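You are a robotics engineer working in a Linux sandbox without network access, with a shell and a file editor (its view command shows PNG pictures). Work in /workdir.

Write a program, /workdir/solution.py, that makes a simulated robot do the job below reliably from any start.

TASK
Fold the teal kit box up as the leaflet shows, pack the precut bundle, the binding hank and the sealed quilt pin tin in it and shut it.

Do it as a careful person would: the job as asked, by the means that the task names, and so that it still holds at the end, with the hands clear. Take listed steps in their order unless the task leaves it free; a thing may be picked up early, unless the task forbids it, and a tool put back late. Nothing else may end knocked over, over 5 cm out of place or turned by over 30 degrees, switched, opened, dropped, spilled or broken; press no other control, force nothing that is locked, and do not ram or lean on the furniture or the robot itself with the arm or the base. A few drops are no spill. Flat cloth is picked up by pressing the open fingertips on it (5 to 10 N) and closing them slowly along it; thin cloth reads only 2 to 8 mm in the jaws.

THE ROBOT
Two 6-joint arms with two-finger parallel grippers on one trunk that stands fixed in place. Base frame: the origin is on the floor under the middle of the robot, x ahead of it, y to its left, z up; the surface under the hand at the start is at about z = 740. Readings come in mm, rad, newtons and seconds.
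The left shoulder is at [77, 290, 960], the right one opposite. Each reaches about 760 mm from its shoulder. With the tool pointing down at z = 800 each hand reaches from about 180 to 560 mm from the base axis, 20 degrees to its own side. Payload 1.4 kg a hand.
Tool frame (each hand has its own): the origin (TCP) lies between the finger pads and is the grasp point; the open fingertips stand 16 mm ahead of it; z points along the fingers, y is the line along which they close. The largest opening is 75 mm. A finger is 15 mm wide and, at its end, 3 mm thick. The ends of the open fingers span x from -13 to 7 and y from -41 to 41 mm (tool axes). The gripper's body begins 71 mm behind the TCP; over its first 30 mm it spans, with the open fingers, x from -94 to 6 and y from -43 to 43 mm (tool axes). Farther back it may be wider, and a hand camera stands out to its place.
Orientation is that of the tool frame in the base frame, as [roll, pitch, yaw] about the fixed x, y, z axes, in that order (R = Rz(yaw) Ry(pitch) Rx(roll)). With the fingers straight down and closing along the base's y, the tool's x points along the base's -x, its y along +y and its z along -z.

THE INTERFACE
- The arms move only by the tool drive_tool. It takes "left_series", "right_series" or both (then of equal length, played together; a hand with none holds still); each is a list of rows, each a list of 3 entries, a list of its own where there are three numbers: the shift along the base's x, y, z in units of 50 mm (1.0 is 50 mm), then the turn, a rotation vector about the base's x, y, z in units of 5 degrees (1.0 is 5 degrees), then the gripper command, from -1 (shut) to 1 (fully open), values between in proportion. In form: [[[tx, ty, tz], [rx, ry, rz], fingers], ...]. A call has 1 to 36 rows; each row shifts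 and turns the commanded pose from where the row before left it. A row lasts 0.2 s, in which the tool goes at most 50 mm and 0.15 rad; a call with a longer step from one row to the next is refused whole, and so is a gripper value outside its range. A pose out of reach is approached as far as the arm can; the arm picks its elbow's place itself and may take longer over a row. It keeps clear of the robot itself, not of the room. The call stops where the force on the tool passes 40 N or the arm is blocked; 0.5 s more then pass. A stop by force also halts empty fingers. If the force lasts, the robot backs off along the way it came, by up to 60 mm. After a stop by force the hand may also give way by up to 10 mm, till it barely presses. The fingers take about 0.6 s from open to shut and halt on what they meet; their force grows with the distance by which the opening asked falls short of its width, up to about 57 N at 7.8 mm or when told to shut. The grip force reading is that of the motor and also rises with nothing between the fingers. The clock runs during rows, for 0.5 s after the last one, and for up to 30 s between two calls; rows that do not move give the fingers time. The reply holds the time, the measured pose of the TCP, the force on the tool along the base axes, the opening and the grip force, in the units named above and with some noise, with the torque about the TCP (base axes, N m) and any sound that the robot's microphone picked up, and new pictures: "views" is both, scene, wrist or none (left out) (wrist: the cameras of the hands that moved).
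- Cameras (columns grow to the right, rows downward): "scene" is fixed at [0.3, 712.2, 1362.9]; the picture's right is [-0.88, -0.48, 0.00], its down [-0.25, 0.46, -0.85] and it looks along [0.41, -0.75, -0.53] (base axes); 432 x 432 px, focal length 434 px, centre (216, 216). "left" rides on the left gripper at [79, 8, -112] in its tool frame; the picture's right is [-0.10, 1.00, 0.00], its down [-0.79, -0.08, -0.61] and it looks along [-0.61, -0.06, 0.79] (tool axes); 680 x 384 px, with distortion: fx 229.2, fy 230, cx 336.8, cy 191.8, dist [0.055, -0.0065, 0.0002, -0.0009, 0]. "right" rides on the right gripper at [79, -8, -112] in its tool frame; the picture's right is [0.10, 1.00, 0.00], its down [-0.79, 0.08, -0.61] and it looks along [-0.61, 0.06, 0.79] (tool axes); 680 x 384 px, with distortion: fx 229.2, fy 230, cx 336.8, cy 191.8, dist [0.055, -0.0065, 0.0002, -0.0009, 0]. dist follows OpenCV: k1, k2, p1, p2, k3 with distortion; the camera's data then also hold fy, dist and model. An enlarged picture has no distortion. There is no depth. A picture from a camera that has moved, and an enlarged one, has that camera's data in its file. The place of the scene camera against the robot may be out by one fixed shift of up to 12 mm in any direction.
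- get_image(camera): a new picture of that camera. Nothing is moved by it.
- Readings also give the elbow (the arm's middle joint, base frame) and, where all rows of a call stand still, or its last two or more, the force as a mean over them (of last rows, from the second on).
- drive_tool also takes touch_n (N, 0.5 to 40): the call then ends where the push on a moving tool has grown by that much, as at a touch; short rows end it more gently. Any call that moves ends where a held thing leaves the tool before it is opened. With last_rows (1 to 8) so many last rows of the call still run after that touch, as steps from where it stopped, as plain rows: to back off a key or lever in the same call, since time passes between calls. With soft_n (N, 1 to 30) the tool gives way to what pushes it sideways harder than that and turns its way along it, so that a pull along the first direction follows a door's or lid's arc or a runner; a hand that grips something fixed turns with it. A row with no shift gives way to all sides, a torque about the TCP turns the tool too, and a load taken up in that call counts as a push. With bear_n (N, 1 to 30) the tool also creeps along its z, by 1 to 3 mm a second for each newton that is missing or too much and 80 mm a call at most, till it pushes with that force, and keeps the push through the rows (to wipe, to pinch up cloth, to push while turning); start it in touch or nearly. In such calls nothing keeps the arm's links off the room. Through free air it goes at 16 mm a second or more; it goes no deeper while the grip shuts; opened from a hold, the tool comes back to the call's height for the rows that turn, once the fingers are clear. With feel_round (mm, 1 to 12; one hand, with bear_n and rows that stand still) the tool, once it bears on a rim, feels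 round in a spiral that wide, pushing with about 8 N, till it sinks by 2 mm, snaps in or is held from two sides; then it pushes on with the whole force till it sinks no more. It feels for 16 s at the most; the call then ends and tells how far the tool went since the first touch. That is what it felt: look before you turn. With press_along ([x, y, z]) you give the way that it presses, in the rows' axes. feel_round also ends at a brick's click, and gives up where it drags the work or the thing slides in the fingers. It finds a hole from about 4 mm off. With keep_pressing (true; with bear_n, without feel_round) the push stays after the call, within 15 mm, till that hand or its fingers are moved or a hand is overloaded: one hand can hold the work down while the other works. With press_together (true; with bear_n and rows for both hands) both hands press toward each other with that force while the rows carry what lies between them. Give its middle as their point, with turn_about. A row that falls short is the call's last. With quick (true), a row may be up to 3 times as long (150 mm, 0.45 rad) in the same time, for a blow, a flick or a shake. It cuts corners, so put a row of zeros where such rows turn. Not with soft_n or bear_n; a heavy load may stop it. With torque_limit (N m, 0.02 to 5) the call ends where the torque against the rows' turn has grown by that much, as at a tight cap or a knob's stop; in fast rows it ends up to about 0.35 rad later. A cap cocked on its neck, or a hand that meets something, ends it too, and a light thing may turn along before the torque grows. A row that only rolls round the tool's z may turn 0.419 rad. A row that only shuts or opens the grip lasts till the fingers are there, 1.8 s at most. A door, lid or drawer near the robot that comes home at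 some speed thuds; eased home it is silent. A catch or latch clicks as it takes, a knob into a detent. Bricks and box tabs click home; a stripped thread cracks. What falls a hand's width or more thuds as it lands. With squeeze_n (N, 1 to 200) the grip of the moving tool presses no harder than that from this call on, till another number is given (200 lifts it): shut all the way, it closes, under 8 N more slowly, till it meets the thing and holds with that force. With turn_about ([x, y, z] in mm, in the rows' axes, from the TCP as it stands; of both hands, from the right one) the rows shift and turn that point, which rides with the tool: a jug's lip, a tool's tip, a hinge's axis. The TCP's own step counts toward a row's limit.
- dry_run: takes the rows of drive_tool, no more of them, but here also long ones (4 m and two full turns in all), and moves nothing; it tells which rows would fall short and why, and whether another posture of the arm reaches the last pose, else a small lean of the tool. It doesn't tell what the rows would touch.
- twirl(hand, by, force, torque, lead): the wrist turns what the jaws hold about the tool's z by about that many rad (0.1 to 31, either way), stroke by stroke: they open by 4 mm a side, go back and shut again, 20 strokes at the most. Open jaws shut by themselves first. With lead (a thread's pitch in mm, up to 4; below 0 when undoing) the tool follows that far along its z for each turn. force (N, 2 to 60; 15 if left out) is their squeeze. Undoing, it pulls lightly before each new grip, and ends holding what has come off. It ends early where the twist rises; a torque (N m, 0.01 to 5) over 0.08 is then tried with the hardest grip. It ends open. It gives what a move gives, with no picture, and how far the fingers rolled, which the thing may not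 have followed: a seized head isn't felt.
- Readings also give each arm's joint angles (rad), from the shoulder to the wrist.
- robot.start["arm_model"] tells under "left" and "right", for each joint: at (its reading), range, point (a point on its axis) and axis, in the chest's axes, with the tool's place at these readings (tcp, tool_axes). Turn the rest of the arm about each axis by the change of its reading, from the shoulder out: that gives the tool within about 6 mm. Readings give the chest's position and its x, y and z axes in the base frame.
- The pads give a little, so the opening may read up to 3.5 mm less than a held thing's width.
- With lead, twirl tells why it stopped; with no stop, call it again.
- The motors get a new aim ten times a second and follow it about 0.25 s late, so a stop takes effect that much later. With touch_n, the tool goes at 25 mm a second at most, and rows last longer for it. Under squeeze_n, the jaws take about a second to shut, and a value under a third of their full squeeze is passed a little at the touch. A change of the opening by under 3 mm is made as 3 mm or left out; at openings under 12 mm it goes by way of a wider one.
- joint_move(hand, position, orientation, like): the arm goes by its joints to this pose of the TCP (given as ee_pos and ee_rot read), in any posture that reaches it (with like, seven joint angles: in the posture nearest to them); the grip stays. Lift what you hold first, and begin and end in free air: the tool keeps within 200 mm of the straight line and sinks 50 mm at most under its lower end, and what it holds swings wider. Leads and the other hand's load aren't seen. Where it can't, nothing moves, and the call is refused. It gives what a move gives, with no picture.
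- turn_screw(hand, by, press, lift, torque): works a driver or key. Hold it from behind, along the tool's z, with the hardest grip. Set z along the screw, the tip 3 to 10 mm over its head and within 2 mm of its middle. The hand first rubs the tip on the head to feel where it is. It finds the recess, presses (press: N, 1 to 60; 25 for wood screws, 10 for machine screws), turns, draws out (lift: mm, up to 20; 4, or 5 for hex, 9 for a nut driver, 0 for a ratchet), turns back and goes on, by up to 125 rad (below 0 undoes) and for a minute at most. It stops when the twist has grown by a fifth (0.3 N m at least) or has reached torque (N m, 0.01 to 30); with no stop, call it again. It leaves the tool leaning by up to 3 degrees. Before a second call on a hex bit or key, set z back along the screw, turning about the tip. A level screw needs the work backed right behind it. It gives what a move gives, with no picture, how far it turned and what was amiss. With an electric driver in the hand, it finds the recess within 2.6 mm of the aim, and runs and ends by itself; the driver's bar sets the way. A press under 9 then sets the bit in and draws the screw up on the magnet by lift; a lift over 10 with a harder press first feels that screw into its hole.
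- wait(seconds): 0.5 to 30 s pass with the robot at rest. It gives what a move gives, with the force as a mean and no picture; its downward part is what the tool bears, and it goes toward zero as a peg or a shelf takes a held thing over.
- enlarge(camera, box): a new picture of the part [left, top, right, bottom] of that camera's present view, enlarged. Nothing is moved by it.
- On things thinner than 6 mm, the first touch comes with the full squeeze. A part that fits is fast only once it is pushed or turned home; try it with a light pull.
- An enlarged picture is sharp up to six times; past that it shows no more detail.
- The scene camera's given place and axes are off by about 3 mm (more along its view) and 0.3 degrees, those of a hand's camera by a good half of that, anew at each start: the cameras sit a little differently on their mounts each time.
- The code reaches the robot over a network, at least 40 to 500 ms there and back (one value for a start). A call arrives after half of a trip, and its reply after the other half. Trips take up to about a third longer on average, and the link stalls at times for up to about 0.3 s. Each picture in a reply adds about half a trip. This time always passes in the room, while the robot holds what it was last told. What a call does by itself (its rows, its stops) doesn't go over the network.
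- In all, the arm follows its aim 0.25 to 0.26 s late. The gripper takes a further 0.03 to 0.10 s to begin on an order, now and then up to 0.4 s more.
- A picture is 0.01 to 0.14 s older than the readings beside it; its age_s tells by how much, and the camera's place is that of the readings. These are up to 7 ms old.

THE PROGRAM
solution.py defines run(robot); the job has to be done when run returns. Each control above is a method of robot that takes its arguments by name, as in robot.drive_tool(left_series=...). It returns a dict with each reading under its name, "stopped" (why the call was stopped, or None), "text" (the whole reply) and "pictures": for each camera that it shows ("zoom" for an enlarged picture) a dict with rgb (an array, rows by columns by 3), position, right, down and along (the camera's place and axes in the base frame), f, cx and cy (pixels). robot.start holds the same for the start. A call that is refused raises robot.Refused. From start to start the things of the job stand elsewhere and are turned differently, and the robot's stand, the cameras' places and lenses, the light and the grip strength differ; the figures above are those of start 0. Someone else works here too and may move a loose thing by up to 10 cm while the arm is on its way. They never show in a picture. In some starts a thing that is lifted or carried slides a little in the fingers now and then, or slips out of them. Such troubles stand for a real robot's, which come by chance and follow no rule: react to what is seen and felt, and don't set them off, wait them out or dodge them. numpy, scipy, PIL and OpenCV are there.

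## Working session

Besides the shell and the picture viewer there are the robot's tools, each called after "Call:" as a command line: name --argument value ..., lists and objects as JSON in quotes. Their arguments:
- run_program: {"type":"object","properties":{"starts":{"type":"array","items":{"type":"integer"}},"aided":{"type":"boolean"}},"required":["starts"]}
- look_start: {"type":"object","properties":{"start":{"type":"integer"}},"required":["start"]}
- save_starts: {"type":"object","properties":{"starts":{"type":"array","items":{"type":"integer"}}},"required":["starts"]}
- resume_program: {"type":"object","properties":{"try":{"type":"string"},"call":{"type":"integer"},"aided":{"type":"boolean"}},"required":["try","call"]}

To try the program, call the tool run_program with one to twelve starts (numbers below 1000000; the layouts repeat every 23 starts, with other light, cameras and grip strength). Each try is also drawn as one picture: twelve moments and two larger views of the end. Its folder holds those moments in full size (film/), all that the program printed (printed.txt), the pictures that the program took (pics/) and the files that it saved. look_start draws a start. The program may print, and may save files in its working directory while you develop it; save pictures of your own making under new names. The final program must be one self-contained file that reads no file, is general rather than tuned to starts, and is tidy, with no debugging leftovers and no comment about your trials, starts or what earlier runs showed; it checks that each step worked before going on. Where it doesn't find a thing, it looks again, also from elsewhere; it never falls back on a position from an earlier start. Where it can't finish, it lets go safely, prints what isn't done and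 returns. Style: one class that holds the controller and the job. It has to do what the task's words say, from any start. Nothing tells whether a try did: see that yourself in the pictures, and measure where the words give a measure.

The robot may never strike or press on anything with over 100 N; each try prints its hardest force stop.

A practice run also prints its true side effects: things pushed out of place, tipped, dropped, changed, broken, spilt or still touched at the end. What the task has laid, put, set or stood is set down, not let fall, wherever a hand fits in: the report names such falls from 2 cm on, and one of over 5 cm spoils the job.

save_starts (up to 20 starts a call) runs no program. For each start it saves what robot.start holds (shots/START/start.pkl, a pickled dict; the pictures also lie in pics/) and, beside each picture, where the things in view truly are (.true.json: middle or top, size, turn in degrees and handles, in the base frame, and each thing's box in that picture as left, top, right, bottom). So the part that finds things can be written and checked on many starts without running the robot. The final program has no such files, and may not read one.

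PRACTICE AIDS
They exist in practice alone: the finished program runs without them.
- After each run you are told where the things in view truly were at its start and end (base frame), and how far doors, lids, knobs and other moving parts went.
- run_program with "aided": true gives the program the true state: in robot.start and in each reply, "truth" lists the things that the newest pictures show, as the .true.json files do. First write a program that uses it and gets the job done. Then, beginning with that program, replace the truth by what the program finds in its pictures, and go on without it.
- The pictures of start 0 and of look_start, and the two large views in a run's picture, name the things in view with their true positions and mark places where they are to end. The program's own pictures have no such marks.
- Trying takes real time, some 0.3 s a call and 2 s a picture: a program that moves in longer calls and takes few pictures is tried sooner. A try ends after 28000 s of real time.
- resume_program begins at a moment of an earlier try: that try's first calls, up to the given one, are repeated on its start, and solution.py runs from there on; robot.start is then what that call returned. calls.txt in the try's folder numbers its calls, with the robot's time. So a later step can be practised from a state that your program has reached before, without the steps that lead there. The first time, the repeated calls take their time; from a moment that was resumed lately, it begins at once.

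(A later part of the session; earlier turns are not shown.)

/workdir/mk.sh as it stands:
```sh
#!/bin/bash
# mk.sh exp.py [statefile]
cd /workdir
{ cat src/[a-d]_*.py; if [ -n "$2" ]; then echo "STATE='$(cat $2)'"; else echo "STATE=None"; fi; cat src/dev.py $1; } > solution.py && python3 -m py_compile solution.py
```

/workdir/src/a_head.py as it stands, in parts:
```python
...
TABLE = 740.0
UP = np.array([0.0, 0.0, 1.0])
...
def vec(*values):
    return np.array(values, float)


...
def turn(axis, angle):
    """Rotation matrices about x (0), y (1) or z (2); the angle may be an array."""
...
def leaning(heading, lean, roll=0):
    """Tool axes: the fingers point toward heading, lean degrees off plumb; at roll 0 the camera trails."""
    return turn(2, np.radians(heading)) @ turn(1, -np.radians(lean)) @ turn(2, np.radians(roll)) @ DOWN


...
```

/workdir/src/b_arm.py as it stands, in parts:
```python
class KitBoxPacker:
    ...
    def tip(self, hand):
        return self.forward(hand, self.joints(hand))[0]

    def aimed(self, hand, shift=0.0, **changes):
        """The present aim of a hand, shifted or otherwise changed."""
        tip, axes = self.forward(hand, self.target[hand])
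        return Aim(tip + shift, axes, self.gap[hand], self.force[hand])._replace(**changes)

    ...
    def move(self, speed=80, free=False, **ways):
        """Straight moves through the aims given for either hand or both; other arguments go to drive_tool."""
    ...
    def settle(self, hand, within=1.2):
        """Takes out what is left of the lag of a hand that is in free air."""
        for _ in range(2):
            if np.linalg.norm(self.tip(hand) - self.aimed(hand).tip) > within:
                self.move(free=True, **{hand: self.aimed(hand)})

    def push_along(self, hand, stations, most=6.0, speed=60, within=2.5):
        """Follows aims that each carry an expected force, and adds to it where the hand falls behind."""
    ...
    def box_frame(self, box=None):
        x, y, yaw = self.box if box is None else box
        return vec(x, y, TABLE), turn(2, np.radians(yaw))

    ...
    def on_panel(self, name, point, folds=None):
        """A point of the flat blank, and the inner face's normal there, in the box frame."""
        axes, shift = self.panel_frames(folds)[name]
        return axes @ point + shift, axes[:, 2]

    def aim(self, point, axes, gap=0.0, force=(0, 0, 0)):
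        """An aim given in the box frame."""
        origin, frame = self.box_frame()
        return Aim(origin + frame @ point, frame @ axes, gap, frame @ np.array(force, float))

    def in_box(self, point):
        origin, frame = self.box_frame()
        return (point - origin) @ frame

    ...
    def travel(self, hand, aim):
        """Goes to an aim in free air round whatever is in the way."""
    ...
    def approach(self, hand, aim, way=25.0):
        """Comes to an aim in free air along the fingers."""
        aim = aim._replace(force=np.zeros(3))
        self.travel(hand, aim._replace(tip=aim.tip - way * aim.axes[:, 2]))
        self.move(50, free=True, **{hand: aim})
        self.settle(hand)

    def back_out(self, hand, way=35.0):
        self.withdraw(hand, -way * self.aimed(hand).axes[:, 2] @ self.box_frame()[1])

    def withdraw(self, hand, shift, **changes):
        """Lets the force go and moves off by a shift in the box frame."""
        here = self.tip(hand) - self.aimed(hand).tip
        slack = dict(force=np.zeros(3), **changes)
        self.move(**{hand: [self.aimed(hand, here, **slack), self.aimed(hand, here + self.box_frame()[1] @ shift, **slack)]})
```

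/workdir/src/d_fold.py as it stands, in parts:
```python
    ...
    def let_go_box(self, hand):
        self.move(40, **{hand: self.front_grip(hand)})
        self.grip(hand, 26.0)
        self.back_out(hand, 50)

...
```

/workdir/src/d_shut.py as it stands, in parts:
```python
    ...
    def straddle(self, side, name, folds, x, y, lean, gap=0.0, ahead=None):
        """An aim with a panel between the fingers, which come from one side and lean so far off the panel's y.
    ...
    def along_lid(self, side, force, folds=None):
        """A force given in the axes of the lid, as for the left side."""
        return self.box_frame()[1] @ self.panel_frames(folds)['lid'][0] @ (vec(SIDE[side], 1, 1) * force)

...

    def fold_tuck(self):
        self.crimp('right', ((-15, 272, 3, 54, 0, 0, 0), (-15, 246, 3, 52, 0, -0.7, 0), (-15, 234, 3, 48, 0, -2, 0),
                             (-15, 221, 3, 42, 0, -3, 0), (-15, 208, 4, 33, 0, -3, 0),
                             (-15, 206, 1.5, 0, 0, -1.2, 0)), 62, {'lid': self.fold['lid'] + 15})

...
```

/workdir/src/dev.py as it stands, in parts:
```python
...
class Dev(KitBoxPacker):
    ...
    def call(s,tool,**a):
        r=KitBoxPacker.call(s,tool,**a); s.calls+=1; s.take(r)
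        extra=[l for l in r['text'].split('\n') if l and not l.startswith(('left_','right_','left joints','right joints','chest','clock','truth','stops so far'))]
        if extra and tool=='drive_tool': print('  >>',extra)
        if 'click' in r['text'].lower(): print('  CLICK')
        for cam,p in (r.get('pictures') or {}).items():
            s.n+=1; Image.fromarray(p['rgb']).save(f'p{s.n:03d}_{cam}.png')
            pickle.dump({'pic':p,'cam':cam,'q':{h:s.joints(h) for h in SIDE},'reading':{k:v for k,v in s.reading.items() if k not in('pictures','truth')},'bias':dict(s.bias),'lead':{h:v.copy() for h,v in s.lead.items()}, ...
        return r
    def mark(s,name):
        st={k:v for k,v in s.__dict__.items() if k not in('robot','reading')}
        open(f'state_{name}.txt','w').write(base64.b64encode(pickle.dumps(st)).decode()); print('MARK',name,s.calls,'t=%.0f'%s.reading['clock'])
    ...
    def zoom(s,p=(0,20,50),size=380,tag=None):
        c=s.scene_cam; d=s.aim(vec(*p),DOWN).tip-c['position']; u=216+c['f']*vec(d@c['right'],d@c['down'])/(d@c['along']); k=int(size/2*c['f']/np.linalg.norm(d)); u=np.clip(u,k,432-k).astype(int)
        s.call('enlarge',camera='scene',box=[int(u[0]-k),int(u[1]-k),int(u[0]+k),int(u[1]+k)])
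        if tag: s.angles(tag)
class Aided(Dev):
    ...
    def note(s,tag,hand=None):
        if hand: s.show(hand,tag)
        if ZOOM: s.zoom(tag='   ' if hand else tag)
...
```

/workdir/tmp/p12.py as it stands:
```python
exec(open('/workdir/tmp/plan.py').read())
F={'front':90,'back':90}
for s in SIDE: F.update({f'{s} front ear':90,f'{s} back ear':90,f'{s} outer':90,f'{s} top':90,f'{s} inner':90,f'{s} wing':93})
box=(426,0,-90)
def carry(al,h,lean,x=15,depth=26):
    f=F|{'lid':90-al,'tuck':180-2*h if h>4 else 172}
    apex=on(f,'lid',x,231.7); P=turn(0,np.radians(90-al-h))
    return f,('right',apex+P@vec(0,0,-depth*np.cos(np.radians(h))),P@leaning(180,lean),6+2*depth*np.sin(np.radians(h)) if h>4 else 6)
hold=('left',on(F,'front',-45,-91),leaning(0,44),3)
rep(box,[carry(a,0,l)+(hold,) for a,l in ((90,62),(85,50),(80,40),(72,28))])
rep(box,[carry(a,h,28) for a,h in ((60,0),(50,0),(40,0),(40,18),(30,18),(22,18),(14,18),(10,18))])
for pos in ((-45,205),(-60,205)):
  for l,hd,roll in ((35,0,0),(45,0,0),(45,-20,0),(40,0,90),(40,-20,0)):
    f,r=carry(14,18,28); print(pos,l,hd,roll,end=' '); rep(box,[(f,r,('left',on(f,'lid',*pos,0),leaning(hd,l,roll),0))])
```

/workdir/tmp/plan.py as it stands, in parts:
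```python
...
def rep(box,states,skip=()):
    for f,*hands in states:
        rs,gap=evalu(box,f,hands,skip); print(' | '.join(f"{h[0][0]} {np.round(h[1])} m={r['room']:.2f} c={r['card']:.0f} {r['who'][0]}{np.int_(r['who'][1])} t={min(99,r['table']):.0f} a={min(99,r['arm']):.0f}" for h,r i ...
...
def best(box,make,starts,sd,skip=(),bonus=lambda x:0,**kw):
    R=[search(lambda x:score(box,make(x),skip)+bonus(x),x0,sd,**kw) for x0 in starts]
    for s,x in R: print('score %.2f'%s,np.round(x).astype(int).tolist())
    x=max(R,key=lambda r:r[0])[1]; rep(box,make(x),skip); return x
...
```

View /workdir/tmp/a.png

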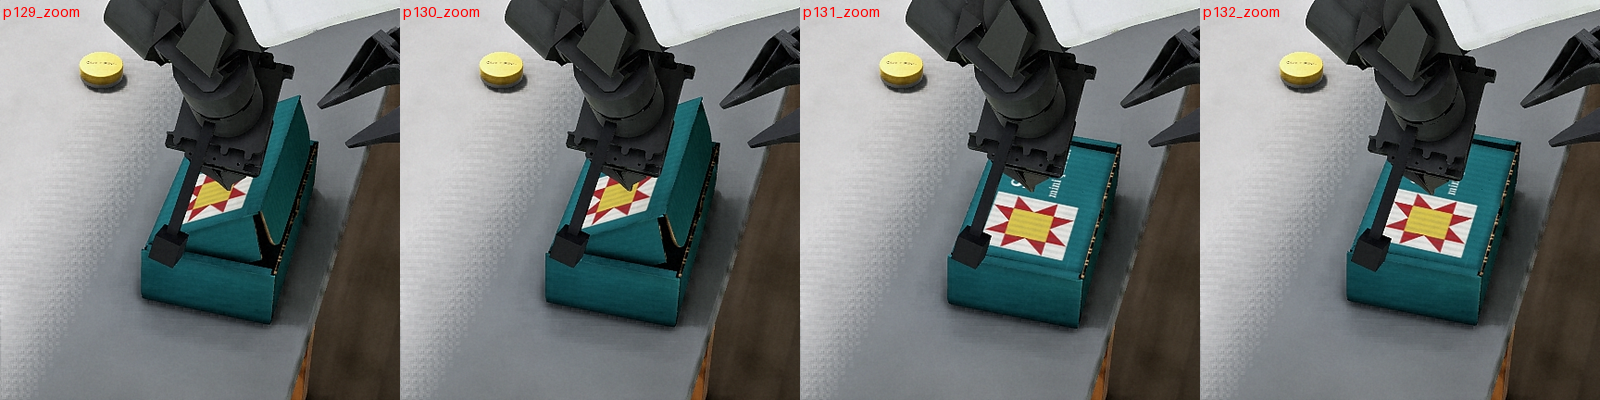

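```bash
cd /workdir; python3 - <<'E'
s=open('src/d_shut.py').read()
i=s.index('    def fold_tuck')
s=s[:i]+'''    def astride(self, rows):
        """Aims of the right hand with one fingertip on the tuck and the other on the lid.

        A row has the lid's opening, the tuck's angle, the tool's pitch and lean, the slack at the lid and the push down.
        """
        way = []
        for opening, tuck, pitch, lean, slack, push in rows:
            folds, pitched = {'lid': 180 - self.fold['back'] - opening, 'tuck': tuck}, turn(0, np.radians(pitch))
            touch, (lid, normal) = self.on_panel('tuck', vec(15, 267, 0), folds)[0], self.on_panel('lid', vec(0, 200, 0), folds)
            gap = (lid - touch) @ normal / (pitched[:, 1] @ normal) + slack
            way.append(self.aim(touch + pitched @ (0, gap / 2, 6 * np.sin(np.radians(lean))), pitched @ leaning(180, lean), gap, -push * UP))
        return way

    def on_lid(self, opening, above=0.0, force=0.0):
        point = self.on_panel('lid', vec(-50, 208, -above), {'lid': 180 - self.fold['back'] - opening})[0]
        return self.aim(point, leaning(0, 38), 0.0, -force * UP)

    def shut_lid(self):
        start = 180 - self.fold['back'] - self.fold['lid']
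        way = self.astride(((start, 76, 0, 55, 20, 0.7), (start, 102, 0, 55, 14, 2.2), (start, 122, 0, 55, 8, 3),
                            (start - 4, 131, 0, 55, 1, 3.2), (90, 136, 2, 50, -1, 3), (80, 138, 6, 40, -1, 3)))
        self.approach('right', way[0]._replace(tip=way[0].tip + 24 * UP), 30)
        self.push_along('right', way[:3], most=3, within=4)
        self.note('part', 'right')
        self.push_along('right', way[3:4], most=3, within=4)
        self.note('swept', 'right')
        self.move(30, squeeze_n=30, right=way[4:])
        self.note('vee', 'right')
        self.fold.update(lid=100 - self.fold['back'], tuck=138)
        self.let_go_box('left')
        self.travel('left', self.aim(vec(-185, -30, 140), leaning(0, 38)))
        self.note('alone', 'right')
        self.mark('vee')
        self.move(50, right=self.astride(((66, 138, 9, 33, -1, 3), (54, 138, 16, 33, -1, 3), (42, 138, 27, 33, -1, 3))))
        self.note('c42', 'right')
        self.push_along('right', self.astride(((32, 138, 37, 33, -1, 3), (24, 138, 45, 33, -1, 3), (17, 138, 52, 33, -1, 3))), most=3, speed=40)
        self.note('c17', 'right')
        self.fold.update(lid=163 - self.fold['back'])
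        self.travel('left', self.on_lid(17, 30))
        self.move(30, left=[self.on_lid(17, 4), self.on_lid(17, 0, 2)])
        self.note('held', 'left')
        self.mark('held')
        with suppress(Setback):
            self.move(30, right=self.astride(((17, 125, 52, 33, 4, 0),)))
        self.move(40, right=self.aimed('right', -25 * self.aimed('right').axes[:, 2] + 14 * UP, gap=50))
        self.back_out('right', 40)
        self.note('out', 'left')
        self.move(20, left=[self.on_lid(6, 0, 5), self.on_lid(-1, 0, 12)])
        self.note('press', 'left')
        self.withdraw('left', (0, 0, 110))
        self.note('free')
        self.call('wait', seconds=20)
        self.note('later')
'''
open('src/d_shut.py','w').write(s)
s=open('src/dev.py').read()
s=s.replace("if extra and tool=='drive_tool': print('  >>',extra)","if extra and tool in('drive_tool','wait'): print('  >>',extra)")
open('src/dev.py','w').write(s)
E
cat > src/e1.py <<'E'
def run(robot):
    global TRACE; TRACE=False
    d=Aided(robot); d.fold.update(d.tfold)
    d.shut_lid(); d.mark('shut')
E
./mk.sh src/e1.py runs/061_start19/state_t1.txt && python3 dry.py | tail -20
```

```text
mark vee
mark held
mark shut
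dry ok
```

Call:
resume_program --try "061_start19" --call 545 --aided true

```text
start 19: the program ran to its end; ended at 967 s after 45 calls; force stops 0; side effects: none; picture: runs/068_start19/film.png
truly, at the start (base frame, mm): teal kit box middle [463.0, -45.0, 741.0], turned -81.0 degrees; precut bundle middle [567.0, -341.0, 749.0], turned 65.0 degrees; teal kit box inside top [466.0, -44.0, 743.0], turned -81.0 degrees; binding hank middle [555.0, 411.0, 748.0], turned -178.0 degrees; sealed quilt pin tin middle [630.0, -224.0, 748.0], turned -167.0 degrees; teal kit box left front ear middle [357.0, 61.0, 741.0], turned to -0.0 degrees (shut 90.0, open 0.0); teal kit box left wall top middle [437.0, 113.0, 741.0], turned to 0.0 degrees (shut 90.0, open 0.0); teal kit box left inner wall middle [432.0, 144.0, 741.0], turned to 0.0 degrees (shut 90.0, open 0.0); teal kit box left outer wall middle [442.0, 81.0, 741.0], turned to -0.0 degrees (shut 90.0, open 0.0); teal kit box right front ear middle [396.0, -178.0, 741.0], turned to -0.0 degrees (shut 90.0, open 0.0); teal kit box front wall middle [376.0, -59.0, 741.0], turned to 0.0 degrees (shut 90.0, open 0.0); teal kit box left back ear middle [529.0, 88.0, 741.0], turned to 0.0 degrees (shut 90.0, open 0.0); teal kit box right outer wall middle [483.0, -171.0, 741.0], turned to -0.0 degrees (shut 90.0, open 0.0); teal kit box right wall top middle [488.0, -203.0, 741.0], turned to 0.0 degrees (shut 90.0, open 0.0); teal kit box right inner wall middle [493.0, -234.0, 741.0], turned to 0.0 degrees (shut 90.0, open 0.0); teal kit box back wall middle [550.0, -31.0, 741.0], turned to -0.0 degrees (shut 90.0, open 0.0)
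truly, at the end (base frame, mm): teal kit box middle [467.0, 0.0, 741.0], turned -93.0 degrees; precut bundle middle [567.0, -341.0, 749.0], turned 65.0 degrees; teal kit box inside top [471.0, 0.0, 743.0], turned -93.0 degrees; binding hank middle [555.0, 411.0, 748.0], turned -178.0 degrees; sealed quilt pin tin middle [630.0, -224.0, 748.0], turned -167.0 degrees; teal kit box tuck flap middle [418.0, 3.0, 864.0], turned to 73.7 degrees (shut 90.0, open 0.0); teal kit box left lid wing middle [472.0, 86.0, 823.0], turned to 92.7 degrees (shut 90.0, open 0.0); teal kit box left wall top middle [472.0, 95.0, 800.0], turned to 80.0 degrees (shut 90.0, open 0.0); teal kit box right lid wing middle [462.0, -85.0, 824.0], turned to 93.6 degrees (shut 90.0, open 0.0); teal kit box front wall middle [408.0, 4.0, 770.0], turned to 89.4 degrees (shut 90.0, open 0.0); teal kit box right wall top middle [462.0, -95.0, 800.0], turned to 88.1 degrees (shut 90.0, open 0.0); teal kit box lid middle [482.0, -1.0, 838.0], turned to 46.2 degrees (shut 90.0, open 0.0); teal kit box left inner wall middle [472.0, 91.0, 772.0], turned to 99.2 degrees (shut 90.0, open 0.0); teal kit box left outer wall middle [472.0, 99.0, 771.0], turned to 89.6 degrees (shut 90.0, open 0.0); teal kit box right inner wall middle [462.0, -91.0, 771.0], turned to 91.2 degrees (shut 90.0, open 0.0); teal kit box back wall middle [525.0, -3.0, 771.0], turned to 91.2 degrees (shut 90.0, open 0.0)
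truly, parts that move: teal kit box left front ear turns from 90 (shut) to 0 (open) degrees: -0 at the start, -0 to -0 on the way, -0 at the end; teal kit box left wall top turns from 90 (shut) to 0 (open) degrees: 0 at the start, 0 to 80 on the way, 80 at the end; teal kit box left inner wall turns from 90 (shut) to 0 (open) degrees: 0 at the start, 0 to 99.2 on the way, 99.2 at the end; teal kit box left outer wall turns from 90 (shut) to 0 (open) degrees: -0 at the start, -0 to 89.6 on the way, 89.6 at the end; teal kit box right front ear turns from 90 (shut) to 0 (open) degrees: -0 at the start, -0 to -0 on the way, -0 at the end; teal kit box front wall turns from 90 (shut) to 0 (open) degrees: 0 at the start, 0 to 89.4 on the way, 89.4 at the end; teal kit box left back ear turns from 90 (shut) to 0 (open) degrees: 0 at the start, 0 to 89.5 on the way, 89.5 at the end; teal kit box right outer wall turns from 90 (shut) to 0 (open) degrees: -0 at the start, -0 to 89.5 on the way, 89.5 at the end
part r p=[ 13.6  76.1 178.9] err=[ 7.9 10.6 12.7] F=[ 0.  0. -6.] w=41.3
    [421.  -2. -91.]  front=89 back=91 tuck=74 lfe=90? lbe=90 lw=93 lo=90 lt=80 li=99 rfe=90? rbe=90? rw=94 ro=90? rt=88? ri=91
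swept r p=[ 13.8  70.6 178.4] err=[ 8.4 18.9 18. ] F=[ 0.   0.  -6.2] w=30.4
    [421.  -2. -91.]  
vee r p=[ 11.1  30.9 172.5] err=[-3.9  0.6 24. ] F=[ 0.  0. -3.] w=24.5
    [421.  -2. -91.]  lid=20 tuck=70
  >> ["left hand out of reach, approached as far as the arm can: row 1 (row 1: the arm can't take that pose from this posture; short by 0.0 mm and 0.07 rad)"]
resync left [-21.4 -19.8  51.1 -50.3 -26.1 -42.1]
alone r p=[ 10.7  28.6 170.1] err=[-4.3 -1.7 21.6] F=[ 0.  0. -3.] w=24.5
    [421.   0. -92.]  front=89? lid=22 tuck=58
MARK vee 571 t=925
c42 r p=[ 18.9 -27.7  99.5] err=[  3.9 -13.3 -10.6] F=[ 0.  0. -3.] w=27.6
    [440.  -6. -90.]  lid=73 tuck=60
c17 r p=[ 16.6 -27.9  73. ] err=[-1.1  0.4 -1.9] F=[ 0.   0.  -0.3] w=27.6
    [458.  -3. -90.]  lid=78 tuck=73
held l p=[-53.3 -33.4  83.2] err=[-3.3 -5.  -4.5] F=[ 0.  0. -2.] w=0.0
    [458.  -3. -90.]  
MARK held 580 t=936
out l p=[-53.4 -33.4  82. ] err=[-3.4 -5.  -5.7] F=[ 0.  0. -2.] w=0.0
    [462.   0. -91.]  lid=66 tuck=74
press l p=[-77.9 -65.   23.9] err=[-27.9 -32.2 -35.7] F=[  0.   0. -12.] w=0.0
    [467.   0. -93.]  lid=50
free [467.   0. -93.]  lid=46
later [467.   0. -93.]  
MARK shut 590 t=967
```

```bash
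cd /workdir; python3 - <<'E'
s=open('src/d_shut.py').read()
i=s.index('    def astride'); j=s.index('    def on_lid'); k=s.index('    def shut_lid'); l=s.index("        self.fold.update(lid=163")
s=s[:i]+'''    def astride(self, rows):
        """Aims of the right hand with its back fingertip on the lid and its front one over the tuck.

        A row has the lid's opening, the fingertip's way down the lid, the tuck's angle (None for wide open jaws),
        the tool's pitch and the push forward and down.
        """
        way = []
        for opening, down, tuck, pitch, forward, push in rows:
            folds, pitched = {'lid': 180 - self.fold['back'] - opening, 'tuck': tuck or 0}, turn(0, np.radians(pitch))
            touch, (flap, normal) = self.on_panel('lid', vec(8, 231.7 - down, 0), folds)[0], self.on_panel('tuck', vec(0, 260, 0), folds)
            gap = (touch - flap) @ normal / (pitched[:, 1] @ normal) - 1 if tuck else 74
            way.append(self.aim(touch + pitched @ (0, -gap / 2, 3), pitched @ leaning(180, 30), gap, (0, -forward, -push)))
        return way

'''+s[j:k]+'''    def shut_lid(self):
        stop = self.aim(vec(-30, -66, 40), leaning(14, 55, -90))
        self.travel('left', stop._replace(tip=stop.tip - 30 * self.box_frame()[1][:, 1]))
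        self.move(40, free=True, left=stop)
        start = 180 - self.fold['back'] - self.fold['lid']
        way = self.astride(((start + 6, 18, None, 15, 0, 0), (88, 24, None, 12, 0.7, 0.2), (70, 26, None, 6, 1.2, 0.7),
                            (54, 25, None, 0, 1.4, 1.3), (40, 24, None, -3, 1.2, 1.9)))
        self.approach('right', way[0], 55)
        self.move(50, right=way[1:3])
        self.note('a70', 'right')
        self.push_along('right', way[3:], most=2, speed=50, within=3)
        self.note('a40', 'right')
        self.mark('roof')
        for row in ((40, 27, 70, -3, 0.8, 2.3), (44, 32, 95, 3, 0, 3), (48, 35, 118, 10, -0.3, 4), (50, 36, 136, 17, 0, 4)):
            self.move(20, squeeze_n=30, right=self.astride([row]))
            self.note('squeeze', 'right')
        self.fold.update(lid=130 - self.fold['back'], tuck=136)
        self.withdraw('left', (-30, -25, 0))
        self.travel('left', self.aim(vec(-185, -30, 140), leaning(0, 38)))
        self.mark('vee')
        self.push_along('right', self.astride([(opening, 36, 136, 68 - opening, 0, 3) for opening in (41, 32, 24, 17)]), most=3, speed=40)
        self.note('c17', 'right')
'''+s[l:].replace("self.astride(((17, 125, 52, 33, 4, 0),))","self.astride(((19, 34, 120, 50, 0, 0),))")
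open('src/d_shut.py','w').write(s)
E
cat > tmp/p13.py <<'E'
exec(open('/workdir/tmp/p12.py').read().split('rep(box')[0])
def st(al,down,tuck,pitch,t0=73):
    d.fold=F|{}; d.box=vec(0,0,0); a,=d.astride([(al,down,tuck,pitch,0,0)]); return F|{'lid':90-al,'tuck':tuck or t0},('right',a.tip-(0,0,TABLE),a.axes,a.gap)
for roll in (90,-90):
  stop=('left',vec(-30,-66,40),leaning(14,55,roll),0)
  rep(box,[st(*r)+(stop,) for r in ((110,18,None,15),(88,24,None,12),(70,26,None,6),(54,25,None,0),(40,24,None,-3),(40,27,70,-3),(44,32,95,3),(48,35,118,10),(50,36,136,17))])
print([round(st(*r)[1][3]) for r in ((40,27,70,-3),(44,32,95,3),(48,35,118,10),(50,36,136,17))])
rep(box,[st(o,36,136,68-o) for o in (32,24,17,12)])
E
./mk.sh src/e1.py runs/061_start19/state_t1.txt; python3 tmp/p13.py
```

```text
Traceback (most recent call last):
  File "/workdir/tmp/p13.py", line 6, in <module>
    rep(box,[st(*r)+(stop,) for r in ((110,18,None,15),(88,24,None,12),(70,26,None,6),(54,25,None,0),(40,24,None,-3),(40,27,70,-3),(44,32,95,3),(48,35,118,10),(50,36,136,17))])
    ~~~^^^^^^^^^^^^^^^^^^^^^^^^^^^^^^^^^^^^^^^^^^^^^^^^^^^^^^^^^^^^^^^^^^^^^^^^^^^^^^^^^^^^^^^^^^^^^^^^^^^^^^^^^^^^^^^^^^^^^^^^^^^^^^^^^^^^^^^^^^^^^^^^^^^^^^^^^^^^^^^^^^^^^^^^^
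  File "<string>", line 49, in rep
  File "<string>", line 31, in evalu
  File "<string>", line 408, in clearances
  File "<string>", line 357, in panel_frames
KeyError: 'lid'
```

```bash
cd /workdir && sed -i "s/d.fold=F|{}; d.box/d.fold=F|{'lid':0,'tuck':0}; d.box/" tmp/p13.py && python3 tmp/p13.py
```

```text
r [  8.  57. 143.] m=0.81 c=-22 tuck[-21 -38 -16] t=99 a=63 | l [-30. -66.  40.] m=0.73 c=-21 front[-18  10 -42] t=46 a=55 gap=89
r [  8.  21. 145.] m=0.92 c=-14 tuck[-16 -38 -16] t=99 a=63 | l [-30. -66.  40.] m=0.73 c=-22 front[-18  10 -42] t=46 a=50 gap=88
r [  8.  -7. 142.] m=0.86 c=14 lid[  6 -38 -29] t=99 a=63 | l [-30. -66.  40.] m=0.73 c=-24 front[-18  10 -42] t=46 a=42 gap=81
r [  8. -29. 136.] m=0.79 c=31 lid[  6 -38 -29] t=99 a=63 | l [-30. -66.  40.] m=0.73 c=-26 front[-18  10 -42] t=46 a=42 gap=79
r [  8. -46. 124.] m=0.81 c=42 lid[  6 -38 -53] t=99 a=63 | l [-30. -66.  40.] m=0.73 c=-37 left wing[-54   2 -49] t=46 a=51 gap=78
r [  8. -31. 121.] m=0.78 c=40 lid[  6 -22 -29] t=99 a=63 | l [-30. -66.  40.] m=0.73 c=-39 left wing[-54   2 -49] t=46 a=52 gap=76
r [  8. -21. 120.] m=0.90 c=34 tuck[  6  22 -29] t=99 a=63 | l [-30. -66.  40.] m=0.73 c=-37 front[-18  10 -42] t=46 a=47 gap=74
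r [  8. -12. 120.] m=1.04 c=22 tuck[  6  18 -29] t=99 a=63 | l [-30. -66.  40.] m=0.73 c=-27 front[-18  10 -42] t=46 a=45 gap=75
r [  8.  -5. 119.] m=1.14 c=18 tuck[  6  15 -29] t=99 a=63 | l [-30. -66.  40.] m=0.73 c=-28 front[-18  10 -42] t=46 a=44 gap=78
r [  8.  57. 143.] m=0.81 c=-22 tuck[-21 -38 -16] t=99 a=63 | l [-30. -66.  40.] m=-1.00 c=7 front[  6   7 -16] t=46 a=99 
r [  8.  21. 145.] m=0.92 c=-14 tuck[-16 -38 -16] t=99 a=63 | l [-30. -66.  40.] m=-1.00 c=7 front[  6   7 -16] t=46 a=99 
r [  8.  -7. 142.] m=0.86 c=14 lid[  6 -38 -29] t=99 a=63 | l [-30. -66.  40.] m=-1.00 c=7 front[  6   7 -16] t=46 a=99 
r [  8. -29. 136.] m=0.79 c=31 lid[  6 -38 -29] t=99 a=63 | l [-30. -66.  40.] m=-1.00 c=7 front[  6   7 -16] t=46 a=99 
r [  8. -46. 124.] m=0.81 c=42 lid[  6 -38 -53] t=99 a=63 | l [-30. -66.  40.] m=-1.00 c=4 tuck[  3  34 -74] t=46 a=99 
r [  8. -31. 121.] m=0.78 c=40 lid[  6 -22 -29] t=99 a=63 | l [-30. -66.  40.] m=-1.00 c=1 tuck[  3  34 -74] t=46 a=99 
r [  8. -21. 120.] m=0.90 c=34 tuck[  6  22 -29] t=99 a=63 | l [-30. -66.  40.] m=-1.00 c=7 front[  6   7 -16] t=46 a=99 
r [  8. -12. 120.] m=1.04 c=22 tuck[  6  18 -29] t=99 a=63 | l [-30. -66.  40.] m=-1.00 c=7 front[  6   7 -16] t=46 a=99 
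r [  8.  -5. 119.] m=1.14 c=18 tuck[  6  15 -29] t=99 a=63 | l [-30. -66.  40.] m=-1.00 c=7 front[  6   7 -16] t=46 a=99 
[47, 44, 37, 29]
r [  8. -20.  97.] m=0.80 c=19 tuck[  6  15 -29] t=99 a=63 
r [  8. -25.  85.] m=0.67 c=19 tuck[  6  15 -29] t=99 a=60 
r [  8. -27.  75.] m=0.59 c=19 tuck[  6  15 -29] t=80 a=39 
r [  8. -28.  67.] m=0.56 c=-1 front[  6  24 -26] t=66 a=15 
```

```bash
cd /workdir && cat >> tmp/p13.py <<'E'
print()
def make(x): 
    stop=('left',vec(-30,-66,x[3]),leaning(*x[:3]),0)
    return [st(*r)+(stop,) for r in ((54,25,None,0),(40,24,None,-3),(50,36,136,17))]
best(box,make,[(70,52,90,35),(40,45,0,30),(70,50,-60,35)],(15,5,20,5),lo=(0,20,-120,20),hi=(120,60,120,45),n=8)
E
python3 tmp/p13.py | tail -7
```

```text
score 0.77 [76, 54, 63, 39]
score 0.30 [37, 57, -55, 45]
score 0.73 [42, 49, -90, 40]
r [  8. -29. 136.] m=0.79 c=31 lid[  6 -38 -29] t=99 a=63 | l [-30. -66.  39.] m=0.43 c=20 tuck[-69 -43 -74] t=49 a=21 gap=50
r [  8. -46. 124.] m=0.81 c=42 lid[  6 -38 -53] t=99 a=63 | l [-30. -66.  39.] m=0.43 c=19 tuck[-48 -10 -55] t=49 a=21 gap=37
r [  8.  -5. 119.] m=1.14 c=18 tuck[  6  15 -29] t=99 a=63 | l [-30. -66.  39.] m=0.43 c=24 front[-20  -5 -14] t=49 a=21 gap=46
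```

```bash
cd /workdir && sed -i "s/stop = self.aim(vec(-30, -66, 40), leaning(14, 55, -90))/self.let_go_box('left')\n        stop = self.aim(vec(-30, -65, 36), leaning(76, 54, 70))/; s/((start + 6, 18, None, 15, 0, 0)/((start + 11, 18, None, 15, 0, 0)/" src/d_shut.py && ./mk.sh src/e1.py runs/061_start19/state_t1.txt && python3 dry.py | tail
```

```text
    shut_lid 1155 left 49 [-30. -95.  36.] room 0.37 [16. -3. 21.]
    shut_lid 1156 left 4 [-30. -65.  36.] room 0.39 [ 1. -1. 24.]
mark roof
    withdraw 501 left 4 [-60. -90.  36.] room 0.29 [ 1. -1. 20.]
mark vee
mark held
mark shut
dry ok
```

Call:
resume_program --try "061_start19" --call 545 --aided true

```text
start 19: the program ran to its end; ended at 988 s after 48 calls; force stops 0; side effects: none; picture: runs/069_start19/film.png
truly, at the start (base frame, mm): teal kit box middle [463.0, -45.0, 741.0], turned -81.0 degrees; precut bundle middle [567.0, -341.0, 749.0], turned 65.0 degrees; teal kit box inside top [466.0, -44.0, 743.0], turned -81.0 degrees; binding hank middle [555.0, 411.0, 748.0], turned -178.0 degrees; sealed quilt pin tin middle [630.0, -224.0, 748.0], turned -167.0 degrees; teal kit box left front ear middle [357.0, 61.0, 741.0], turned to -0.0 degrees (shut 90.0, open 0.0); teal kit box left wall top middle [437.0, 113.0, 741.0], turned to 0.0 degrees (shut 90.0, open 0.0); teal kit box left inner wall middle [432.0, 144.0, 741.0], turned to 0.0 degrees (shut 90.0, open 0.0); teal kit box left outer wall middle [442.0, 81.0, 741.0], turned to -0.0 degrees (shut 90.0, open 0.0); teal kit box right front ear middle [396.0, -178.0, 741.0], turned to -0.0 degrees (shut 90.0, open 0.0); teal kit box front wall middle [376.0, -59.0, 741.0], turned to 0.0 degrees (shut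 90.0, open 0.0); teal kit box left back ear middle [529.0, 88.0, 741.0], turned to 0.0 degrees (shut 90.0, open 0.0); teal kit box right outer wall middle [483.0, -171.0, 741.0], turned to -0.0 degrees (shut 90.0, open 0.0); teal kit box right wall top middle [488.0, -203.0, 741.0], turned to 0.0 degrees (shut 90.0, open 0.0); teal kit box right inner wall middle [493.0, -234.0, 741.0], turned to 0.0 degrees (shut 90.0, open 0.0); teal kit box back wall middle [550.0, -31.0, 741.0], turned to -0.0 degrees (shut 90.0, open 0.0)
truly, at the end (base frame, mm): teal kit box middle [460.0, -9.0, 741.0], turned -100.0 degrees; precut bundle middle [567.0, -341.0, 749.0], turned 65.0 degrees; teal kit box inside top [463.0, -10.0, 743.0], turned -100.0 degrees; binding hank middle [555.0, 411.0, 748.0], turned -178.0 degrees; sealed quilt pin tin middle [630.0, -224.0, 748.0], turned -167.0 degrees; teal kit box tuck flap middle [411.0, -1.0, 863.0], turned to 73.8 degrees (shut 90.0, open 0.0); teal kit box left lid wing middle [474.0, 75.0, 823.0], turned to 92.7 degrees (shut 90.0, open 0.0); teal kit box front wall middle [401.0, 1.0, 770.0], turned to 90.1 degrees (shut 90.0, open 0.0); teal kit box right lid wing middle [445.0, -94.0, 823.0], turned to 93.6 degrees (shut 90.0, open 0.0); teal kit box left wall top middle [476.0, 84.0, 800.0], turned to 80.0 degrees (shut 90.0, open 0.0); teal kit box right wall top middle [444.0, -103.0, 800.0], turned to 88.0 degrees (shut 90.0, open 0.0); teal kit box lid middle [475.0, -12.0, 838.0], turned to 46.6 degrees (shut 90.0, open 0.0); teal kit box left inner wall middle [475.0, 81.0, 772.0], turned to 99.2 degrees (shut 90.0, open 0.0); teal kit box left outer wall middle [476.0, 88.0, 771.0], turned to 89.6 degrees (shut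 90.0, open 0.0); teal kit box right inner wall middle [444.0, -100.0, 771.0], turned to 91.2 degrees (shut 90.0, open 0.0); teal kit box back wall middle [517.0, -19.0, 771.0], turned to 91.2 degrees (shut 90.0, open 0.0)
truly, parts that move: teal kit box left front ear turns from 90 (shut) to 0 (open) degrees: -0 at the start, -0 to -0 on the way, -0 at the end; teal kit box left wall top turns from 90 (shut) to 0 (open) degrees: 0 at the start, 0 to 80 on the way, 80 at the end; teal kit box left inner wall turns from 90 (shut) to 0 (open) degrees: 0 at the start, 0 to 99.2 on the way, 99.2 at the end; teal kit box left outer wall turns from 90 (shut) to 0 (open) degrees: -0 at the start, -0 to 89.6 on the way, 89.6 at the end; teal kit box right front ear turns from 90 (shut) to 0 (open) degrees: -0 at the start, -0 to -0 on the way, -0 at the end; teal kit box front wall turns from 90 (shut) to 0 (open) degrees: 0 at the start, 0 to 90.1 on the way, 90.1 at the end; teal kit box left back ear turns from 90 (shut) to 0 (open) degrees: 0 at the start, 0 to 89.5 on the way, 89.5 at the end; teal kit box right outer wall turns from 90 (shut) to 0 (open) degrees: -0 at the start, -0 to 89.5 on the way, 89.5 at the end
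a70 r p=[ 11.7 -10.5 144.3] err=[ 3.7 -2.5  1.8] F=[-0.  -1.2 -0.7] w=73.8
    [421.  -4. -93.] 2 front=90 back=91 lid=18 tuck=73 lfe=90? lbe=90 lw=93 lo=90 lt=80 li=99 rfe=90? rbe=90? rw=94 ro=90? rt=88 ri=91?
a40 r p=[  7.8 -50.1 125. ] err=[ 2.1 -1.8 -0.1] F=[-0.  -1.1 -1.7] w=73.8
    [416.  -3. -99.] 3 lid=44
MARK roof 562 t=924
squeeze r p=[  9.8 -42.5 117.5] err=[  1.8 -10.9  -3.8] F=[-0.  -0.8 -2.3] w=49.0
    [ 412.   -6. -103.]  lid=50 tuck=76
squeeze r p=[ 11.3 -34.6 115.4] err=[  3.3 -12.1  -4.5] F=[ 0.  0. -3.] w=43.0
    [ 418.   -7. -102.]  tuck=88
squeeze r p=[ 12.9 -26.1 113.1] err=[  4.9 -13.2  -6.4] F=[ 0.   0.3 -4. ] w=36.8
    [ 429.   -9. -102.]  lid=53 tuck=97
squeeze r p=[ 12.5 -24.  109.9] err=[  4.5 -18.1  -9.6] F=[ 0.  0. -4.] w=28.0
    [ 436.  -10. -101.]  lid=58 tuck=98
MARK vee 573 t=945
c17 r p=[  6.3 -26.   74.5] err=[-2.1  0.8 -0.3] F=[ 0.  0. -1.] w=27.6
    [459.  -9. -99.]  lid=78 tuck=75
held l p=[-54.4 -32.3  80.7] err=[-4.4 -3.9 -7. ] F=[ 0.  0. -2.] w=0.0
    [459.  -9. -99.]  
MARK held 583 t=956
out l p=[-53.6 -31.8  80.4] err=[-3.6 -3.4 -7.3] F=[ 0.  0. -2.] w=0.0
    [456.  -9. -98.]  lid=67
press l p=[-77.4 -64.6  21.9] err=[-27.4 -31.7 -37.8] F=[  0.   0. -12.] w=0.0
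    [ 459.   -9. -100.]  lid=49 tuck=74
free [ 460.   -9. -100.]  lid=47
later [ 460.   -9. -100.]  
MARK shut 593 t=987
```

```bash
cd /workdir; python3 - <<'E'
s=open('src/d_shut.py').read()
i=s.index('    def astride'); j=s.index('    def on_lid'); k=s.index('    def shut_lid'); l=s.index("        self.fold.update(lid=163")
s=s[:i]+'''    def astride(self, rows):
        """Aims of the right hand with one fingertip on the tuck and the other on the lid.

        A row has the lid's opening, the tuck's angle, the tool's pitch and lean, the slack at the lid and the push down.
        """
        way = []
        for opening, tuck, pitch, lean, slack, push in rows:
            folds, pitched = {'lid': 180 - self.fold['back'] - opening, 'tuck': tuck}, turn(0, np.radians(pitch))
            touch, (lid, normal) = self.on_panel('tuck', vec(15, 267, 0), folds)[0], self.on_panel('lid', vec(0, 200, 0), folds)
            gap = (lid - touch) @ normal / (pitched[:, 1] @ normal) + slack
            way.append(self.aim(touch + pitched @ (0, gap / 2, 6 * np.sin(np.radians(lean))), pitched @ leaning(180, lean), gap, -push * UP))
        return way

'''+s[j:k]+'''    def shut_lid(self):
        start, folds = 180 - self.fold['back'] - self.fold['lid'], {'lid': self.fold['lid'] + 15}
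        way = [self.straddle('right', 'lid', folds, x, y, 62, gap, ahead)._replace(force=self.along_lid('right', force, folds))
               for x, y, ahead, gap, *force in ((-15, 272, 3, 54, 0, 0, 0), (-15, 246, 3, 52, 0, -0.7, 0), (-15, 234, 3, 48, 0, -2, 0))]
        self.approach('right', way[0], 30)
        self.push_along('right', way[1:], most=3, within=4)
        self.note('part', 'right')
        self.mark('part')
        way = self.astride(((start, 122, 0, 60, 8, 3), (start - 4, 131, 0, 55, 1, 3.2), (90, 136, 2, 50, -1, 3), (80, 138, 6, 40, -1, 3)))
        self.push_along('right', way[:2], most=3, within=4)
        self.note('swept', 'right')
        self.move(30, squeeze_n=30, right=way[2:])
        self.note('vee', 'right')
        self.fold.update(lid=100 - self.fold['back'], tuck=138)
        self.let_go_box('left')
        self.travel('left', self.aim(vec(-185, -30, 140), leaning(0, 38)))
        self.note('alone', 'right')
        self.mark('vee')
        self.move(50, right=self.astride(((66, 138, 9, 33, -1, 3), (54, 138, 16, 33, -1, 3), (42, 138, 27, 33, -1, 3))))
        self.note('c42', 'right')
        self.push_along('right', self.astride(((32, 138, 37, 33, -1, 3), (24, 138, 45, 33, -1, 3), (17, 138, 52, 33, -1, 3))), most=3, speed=40)
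        self.note('c17', 'right')
'''+s[l:].replace("self.astride(((19, 34, 120, 50, 0, 0),))","self.astride(((17, 125, 52, 33, 4, 0),))")
open('src/d_shut.py','w').write(s)
E
./mk.sh src/e1.py runs/061_start19/state_t1.txt && python3 dry.py | tail -3
```

```text
mark held
mark shut
dry ok
```

Call:
resume_program --try "061_start19" --call 545 --aided true

```text
start 19: the program ran to its end; ended at 959 s after 37 calls; force stops 0; side effects: none; picture: runs/070_start19/film.png
truly, at the start (base frame, mm): teal kit box middle [463.0, -45.0, 741.0], turned -81.0 degrees; precut bundle middle [567.0, -341.0, 749.0], turned 65.0 degrees; teal kit box inside top [466.0, -44.0, 743.0], turned -81.0 degrees; binding hank middle [555.0, 411.0, 748.0], turned -178.0 degrees; sealed quilt pin tin middle [630.0, -224.0, 748.0], turned -167.0 degrees; teal kit box left front ear middle [357.0, 61.0, 741.0], turned to -0.0 degrees (shut 90.0, open 0.0); teal kit box left wall top middle [437.0, 113.0, 741.0], turned to 0.0 degrees (shut 90.0, open 0.0); teal kit box left inner wall middle [432.0, 144.0, 741.0], turned to 0.0 degrees (shut 90.0, open 0.0); teal kit box left outer wall middle [442.0, 81.0, 741.0], turned to -0.0 degrees (shut 90.0, open 0.0); teal kit box right front ear middle [396.0, -178.0, 741.0], turned to -0.0 degrees (shut 90.0, open 0.0); teal kit box front wall middle [376.0, -59.0, 741.0], turned to 0.0 degrees (shut 90.0, open 0.0); teal kit box left back ear middle [529.0, 88.0, 741.0], turned to 0.0 degrees (shut 90.0, open 0.0); teal kit box right outer wall middle [483.0, -171.0, 741.0], turned to -0.0 degrees (shut 90.0, open 0.0); teal kit box right wall top middle [488.0, -203.0, 741.0], turned to 0.0 degrees (shut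 90.0, open 0.0); teal kit box right inner wall middle [493.0, -234.0, 741.0], turned to 0.0 degrees (shut 90.0, open 0.0); teal kit box back wall middle [550.0, -31.0, 741.0], turned to -0.0 degrees (shut 90.0, open 0.0)
truly, at the end (base frame, mm): teal kit box middle [448.0, -5.0, 741.0], turned -91.0 degrees; precut bundle middle [567.0, -341.0, 749.0], turned 65.0 degrees; binding hank middle [555.0, 411.0, 748.0], turned -178.0 degrees; sealed quilt pin tin middle [630.0, -224.0, 748.0], turned -167.0 degrees; teal kit box front wall middle [389.0, -4.0, 770.0], turned to 89.2 degrees (shut 90.0, open 0.0); teal kit box tuck flap middle [392.0, -4.0, 769.0], turned to 88.4 degrees (shut 90.0, open 0.0); teal kit box left wall top middle [450.0, 91.0, 800.0], turned to 80.0 degrees (shut 90.0, open 0.0); teal kit box right wall top middle [447.0, -100.0, 800.0], turned to 88.1 degrees (shut 90.0, open 0.0); teal kit box lid middle [449.0, -5.0, 797.0], turned to 91.2 degrees (shut 90.0, open 0.0); teal kit box right lid wing middle [447.0, -90.0, 776.0], turned to 93.6 degrees (shut 90.0, open 0.0); teal kit box right inner wall middle [447.0, -96.0, 771.0], turned to 91.2 degrees (shut 90.0, open 0.0); teal kit box left lid wing middle [450.0, 81.0, 776.0], turned to 92.7 degrees (shut 90.0, open 0.0); teal kit box right outer wall middle [447.0, -103.0, 771.0], turned to 89.5 degrees (shut 90.0, open 0.0); teal kit box left inner wall middle [450.0, 87.0, 772.0], turned to 99.2 degrees (shut 90.0, open 0.0); teal kit box left outer wall middle [450.0, 94.0, 771.0], turned to 89.6 degrees (shut 90.0, open 0.0); teal kit box back wall middle [507.0, -6.0, 771.0], turned to 91.1 degrees (shut 90.0, open 0.0)
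truly, parts that move: teal kit box left front ear turns from 90 (shut) to 0 (open) degrees: -0 at the start, -0 to -0 on the way, -0 at the end; teal kit box left wall top turns from 90 (shut) to 0 (open) degrees: 0 at the start, 0 to 80 on the way, 80 at the end; teal kit box left inner wall turns from 90 (shut) to 0 (open) degrees: 0 at the start, 0 to 99.2 on the way, 99.2 at the end; teal kit box left outer wall turns from 90 (shut) to 0 (open) degrees: -0 at the start, -0 to 89.6 on the way, 89.6 at the end; teal kit box right front ear turns from 90 (shut) to 0 (open) degrees: -0 at the start, -0 to -0 on the way, -0 at the end; teal kit box front wall turns from 90 (shut) to 0 (open) degrees: 0 at the start, 0 to 89.8 on the way, 89.2 at the end; teal kit box left back ear turns from 90 (shut) to 0 (open) degrees: 0 at the start, 0 to 89.5 on the way, 89.5 at the end; teal kit box right outer wall turns from 90 (shut) to 0 (open) degrees: -0 at the start, -0 to 89.5 on the way, 89.5 at the end
part r p=[ 15.   78.5 179.7] err=[0.6 3.  2.8] F=[ 0.   0.  -2.2] w=49.7
    [421.  -2. -91.]  front=89 back=91 lid=-14 tuck=105 lfe=90? lbe=90 lw=93 lo=90 lt=80 li=99 rfe=90? rbe=90? rw=94 ro=90? rt=88? ri=91
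MARK part 553 t=903
swept r p=[ 15.6  62.2 163.5] err=[0.6 0.9 3.1] F=[ 0.  0. -3.] w=31.1
    [421.  -2. -91.]  lid=-11 tuck=127
vee r p=[ 14.5  31.6 156.9] err=[-0.5  1.3  8.4] F=[ 0.  0. -3.] w=25.2
    [421.  -2. -91.]  lid=7 tuck=130
alone r p=[ 14.   29.7 156.2] err=[-1.  -0.6  7.8] F=[ 0.  0. -3.] w=25.5
    [421.  -1. -92.]  front=89 lid=9
MARK vee 563 t=916
c42 r p=[ 13.9 -26.2 110.4] err=[ -1.1 -11.9   0.3] F=[ 0.  0. -3.] w=25.5
    [425.  -1. -92.]  lid=53 tuck=121
c17 r p=[ 15.8 -25.2  77.2] err=[-2.2  2.3  2.4] F=[ 0.   0.  -0.3] w=24.8
    [449.  -6. -91.]  lid=76 tuck=100
held l p=[-52.9 -29.   84. ] err=[-2.9 -0.6 -3.6] F=[ 0.  0. -2.] w=0.0
    [449.  -6. -91.]  lid=80 tuck=98
MARK held 572 t=927
out l p=[-52.8 -29.7  82.4] err=[-2.8 -1.2 -5.2] F=[ 0.  0. -2.] w=0.0
    [449.  -6. -91.]  
press l p=[-55.6 -32.3  58.8] err=[-5.6  0.5 -0.8] F=[  0.   0. -12.] w=0.0
    [448.  -5. -91.]  lid=91 tuck=88
free [448.  -5. -91.]  
later [448.  -5. -91.]  
MARK shut 582 t=959
```

```bash
cd /workdir; cat > src/e1.py <<'E'
def run(robot):
    global TRACE; TRACE=False
    self=d=Aided(robot); d.fold.update(d.tfold)
    def at(y,z,f=0,lean=50): return self.aim(vec(25,y+27,z+6*np.sin(np.radians(lean))),leaning(180,lean),54,-f*UP)
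    first=True
    for y0,y1 in ((54,54),(49,49),(59,59),(64,64),(49,59),(54,46)):
        if first: self.approach('right',at(y0,215),30); first=False
        else: self.move(60,free=True,right=at(y0,215)); d.settle('right')
        out=[]
        for z,t,f in ((184,.2,1),(174,.6,2),(164,1,2.8)):
            self.move(30,right=at(y0+(y1-y0)*t,z,f)); d.zoom()
            p=d.in_box(d.tip('right')); out.append(f"y={p[1]-27:.0f} z={p[2]-4.6:.0f} lid={d.tfold['lid']:.0f} tuck={d.tfold['tuck']:.0f}")
        self.move(60,right=[at(y1,180,0),at(y0,215)]); d.zoom()
        print(y0,y1,' | '.join(out),'free',d.tfold['lid'],d.tfold['tuck'])
E
./mk.sh src/e1.py runs/061_start19/state_t1.txt && python3 dry.py | tail -1
```

```text
dry ok
```

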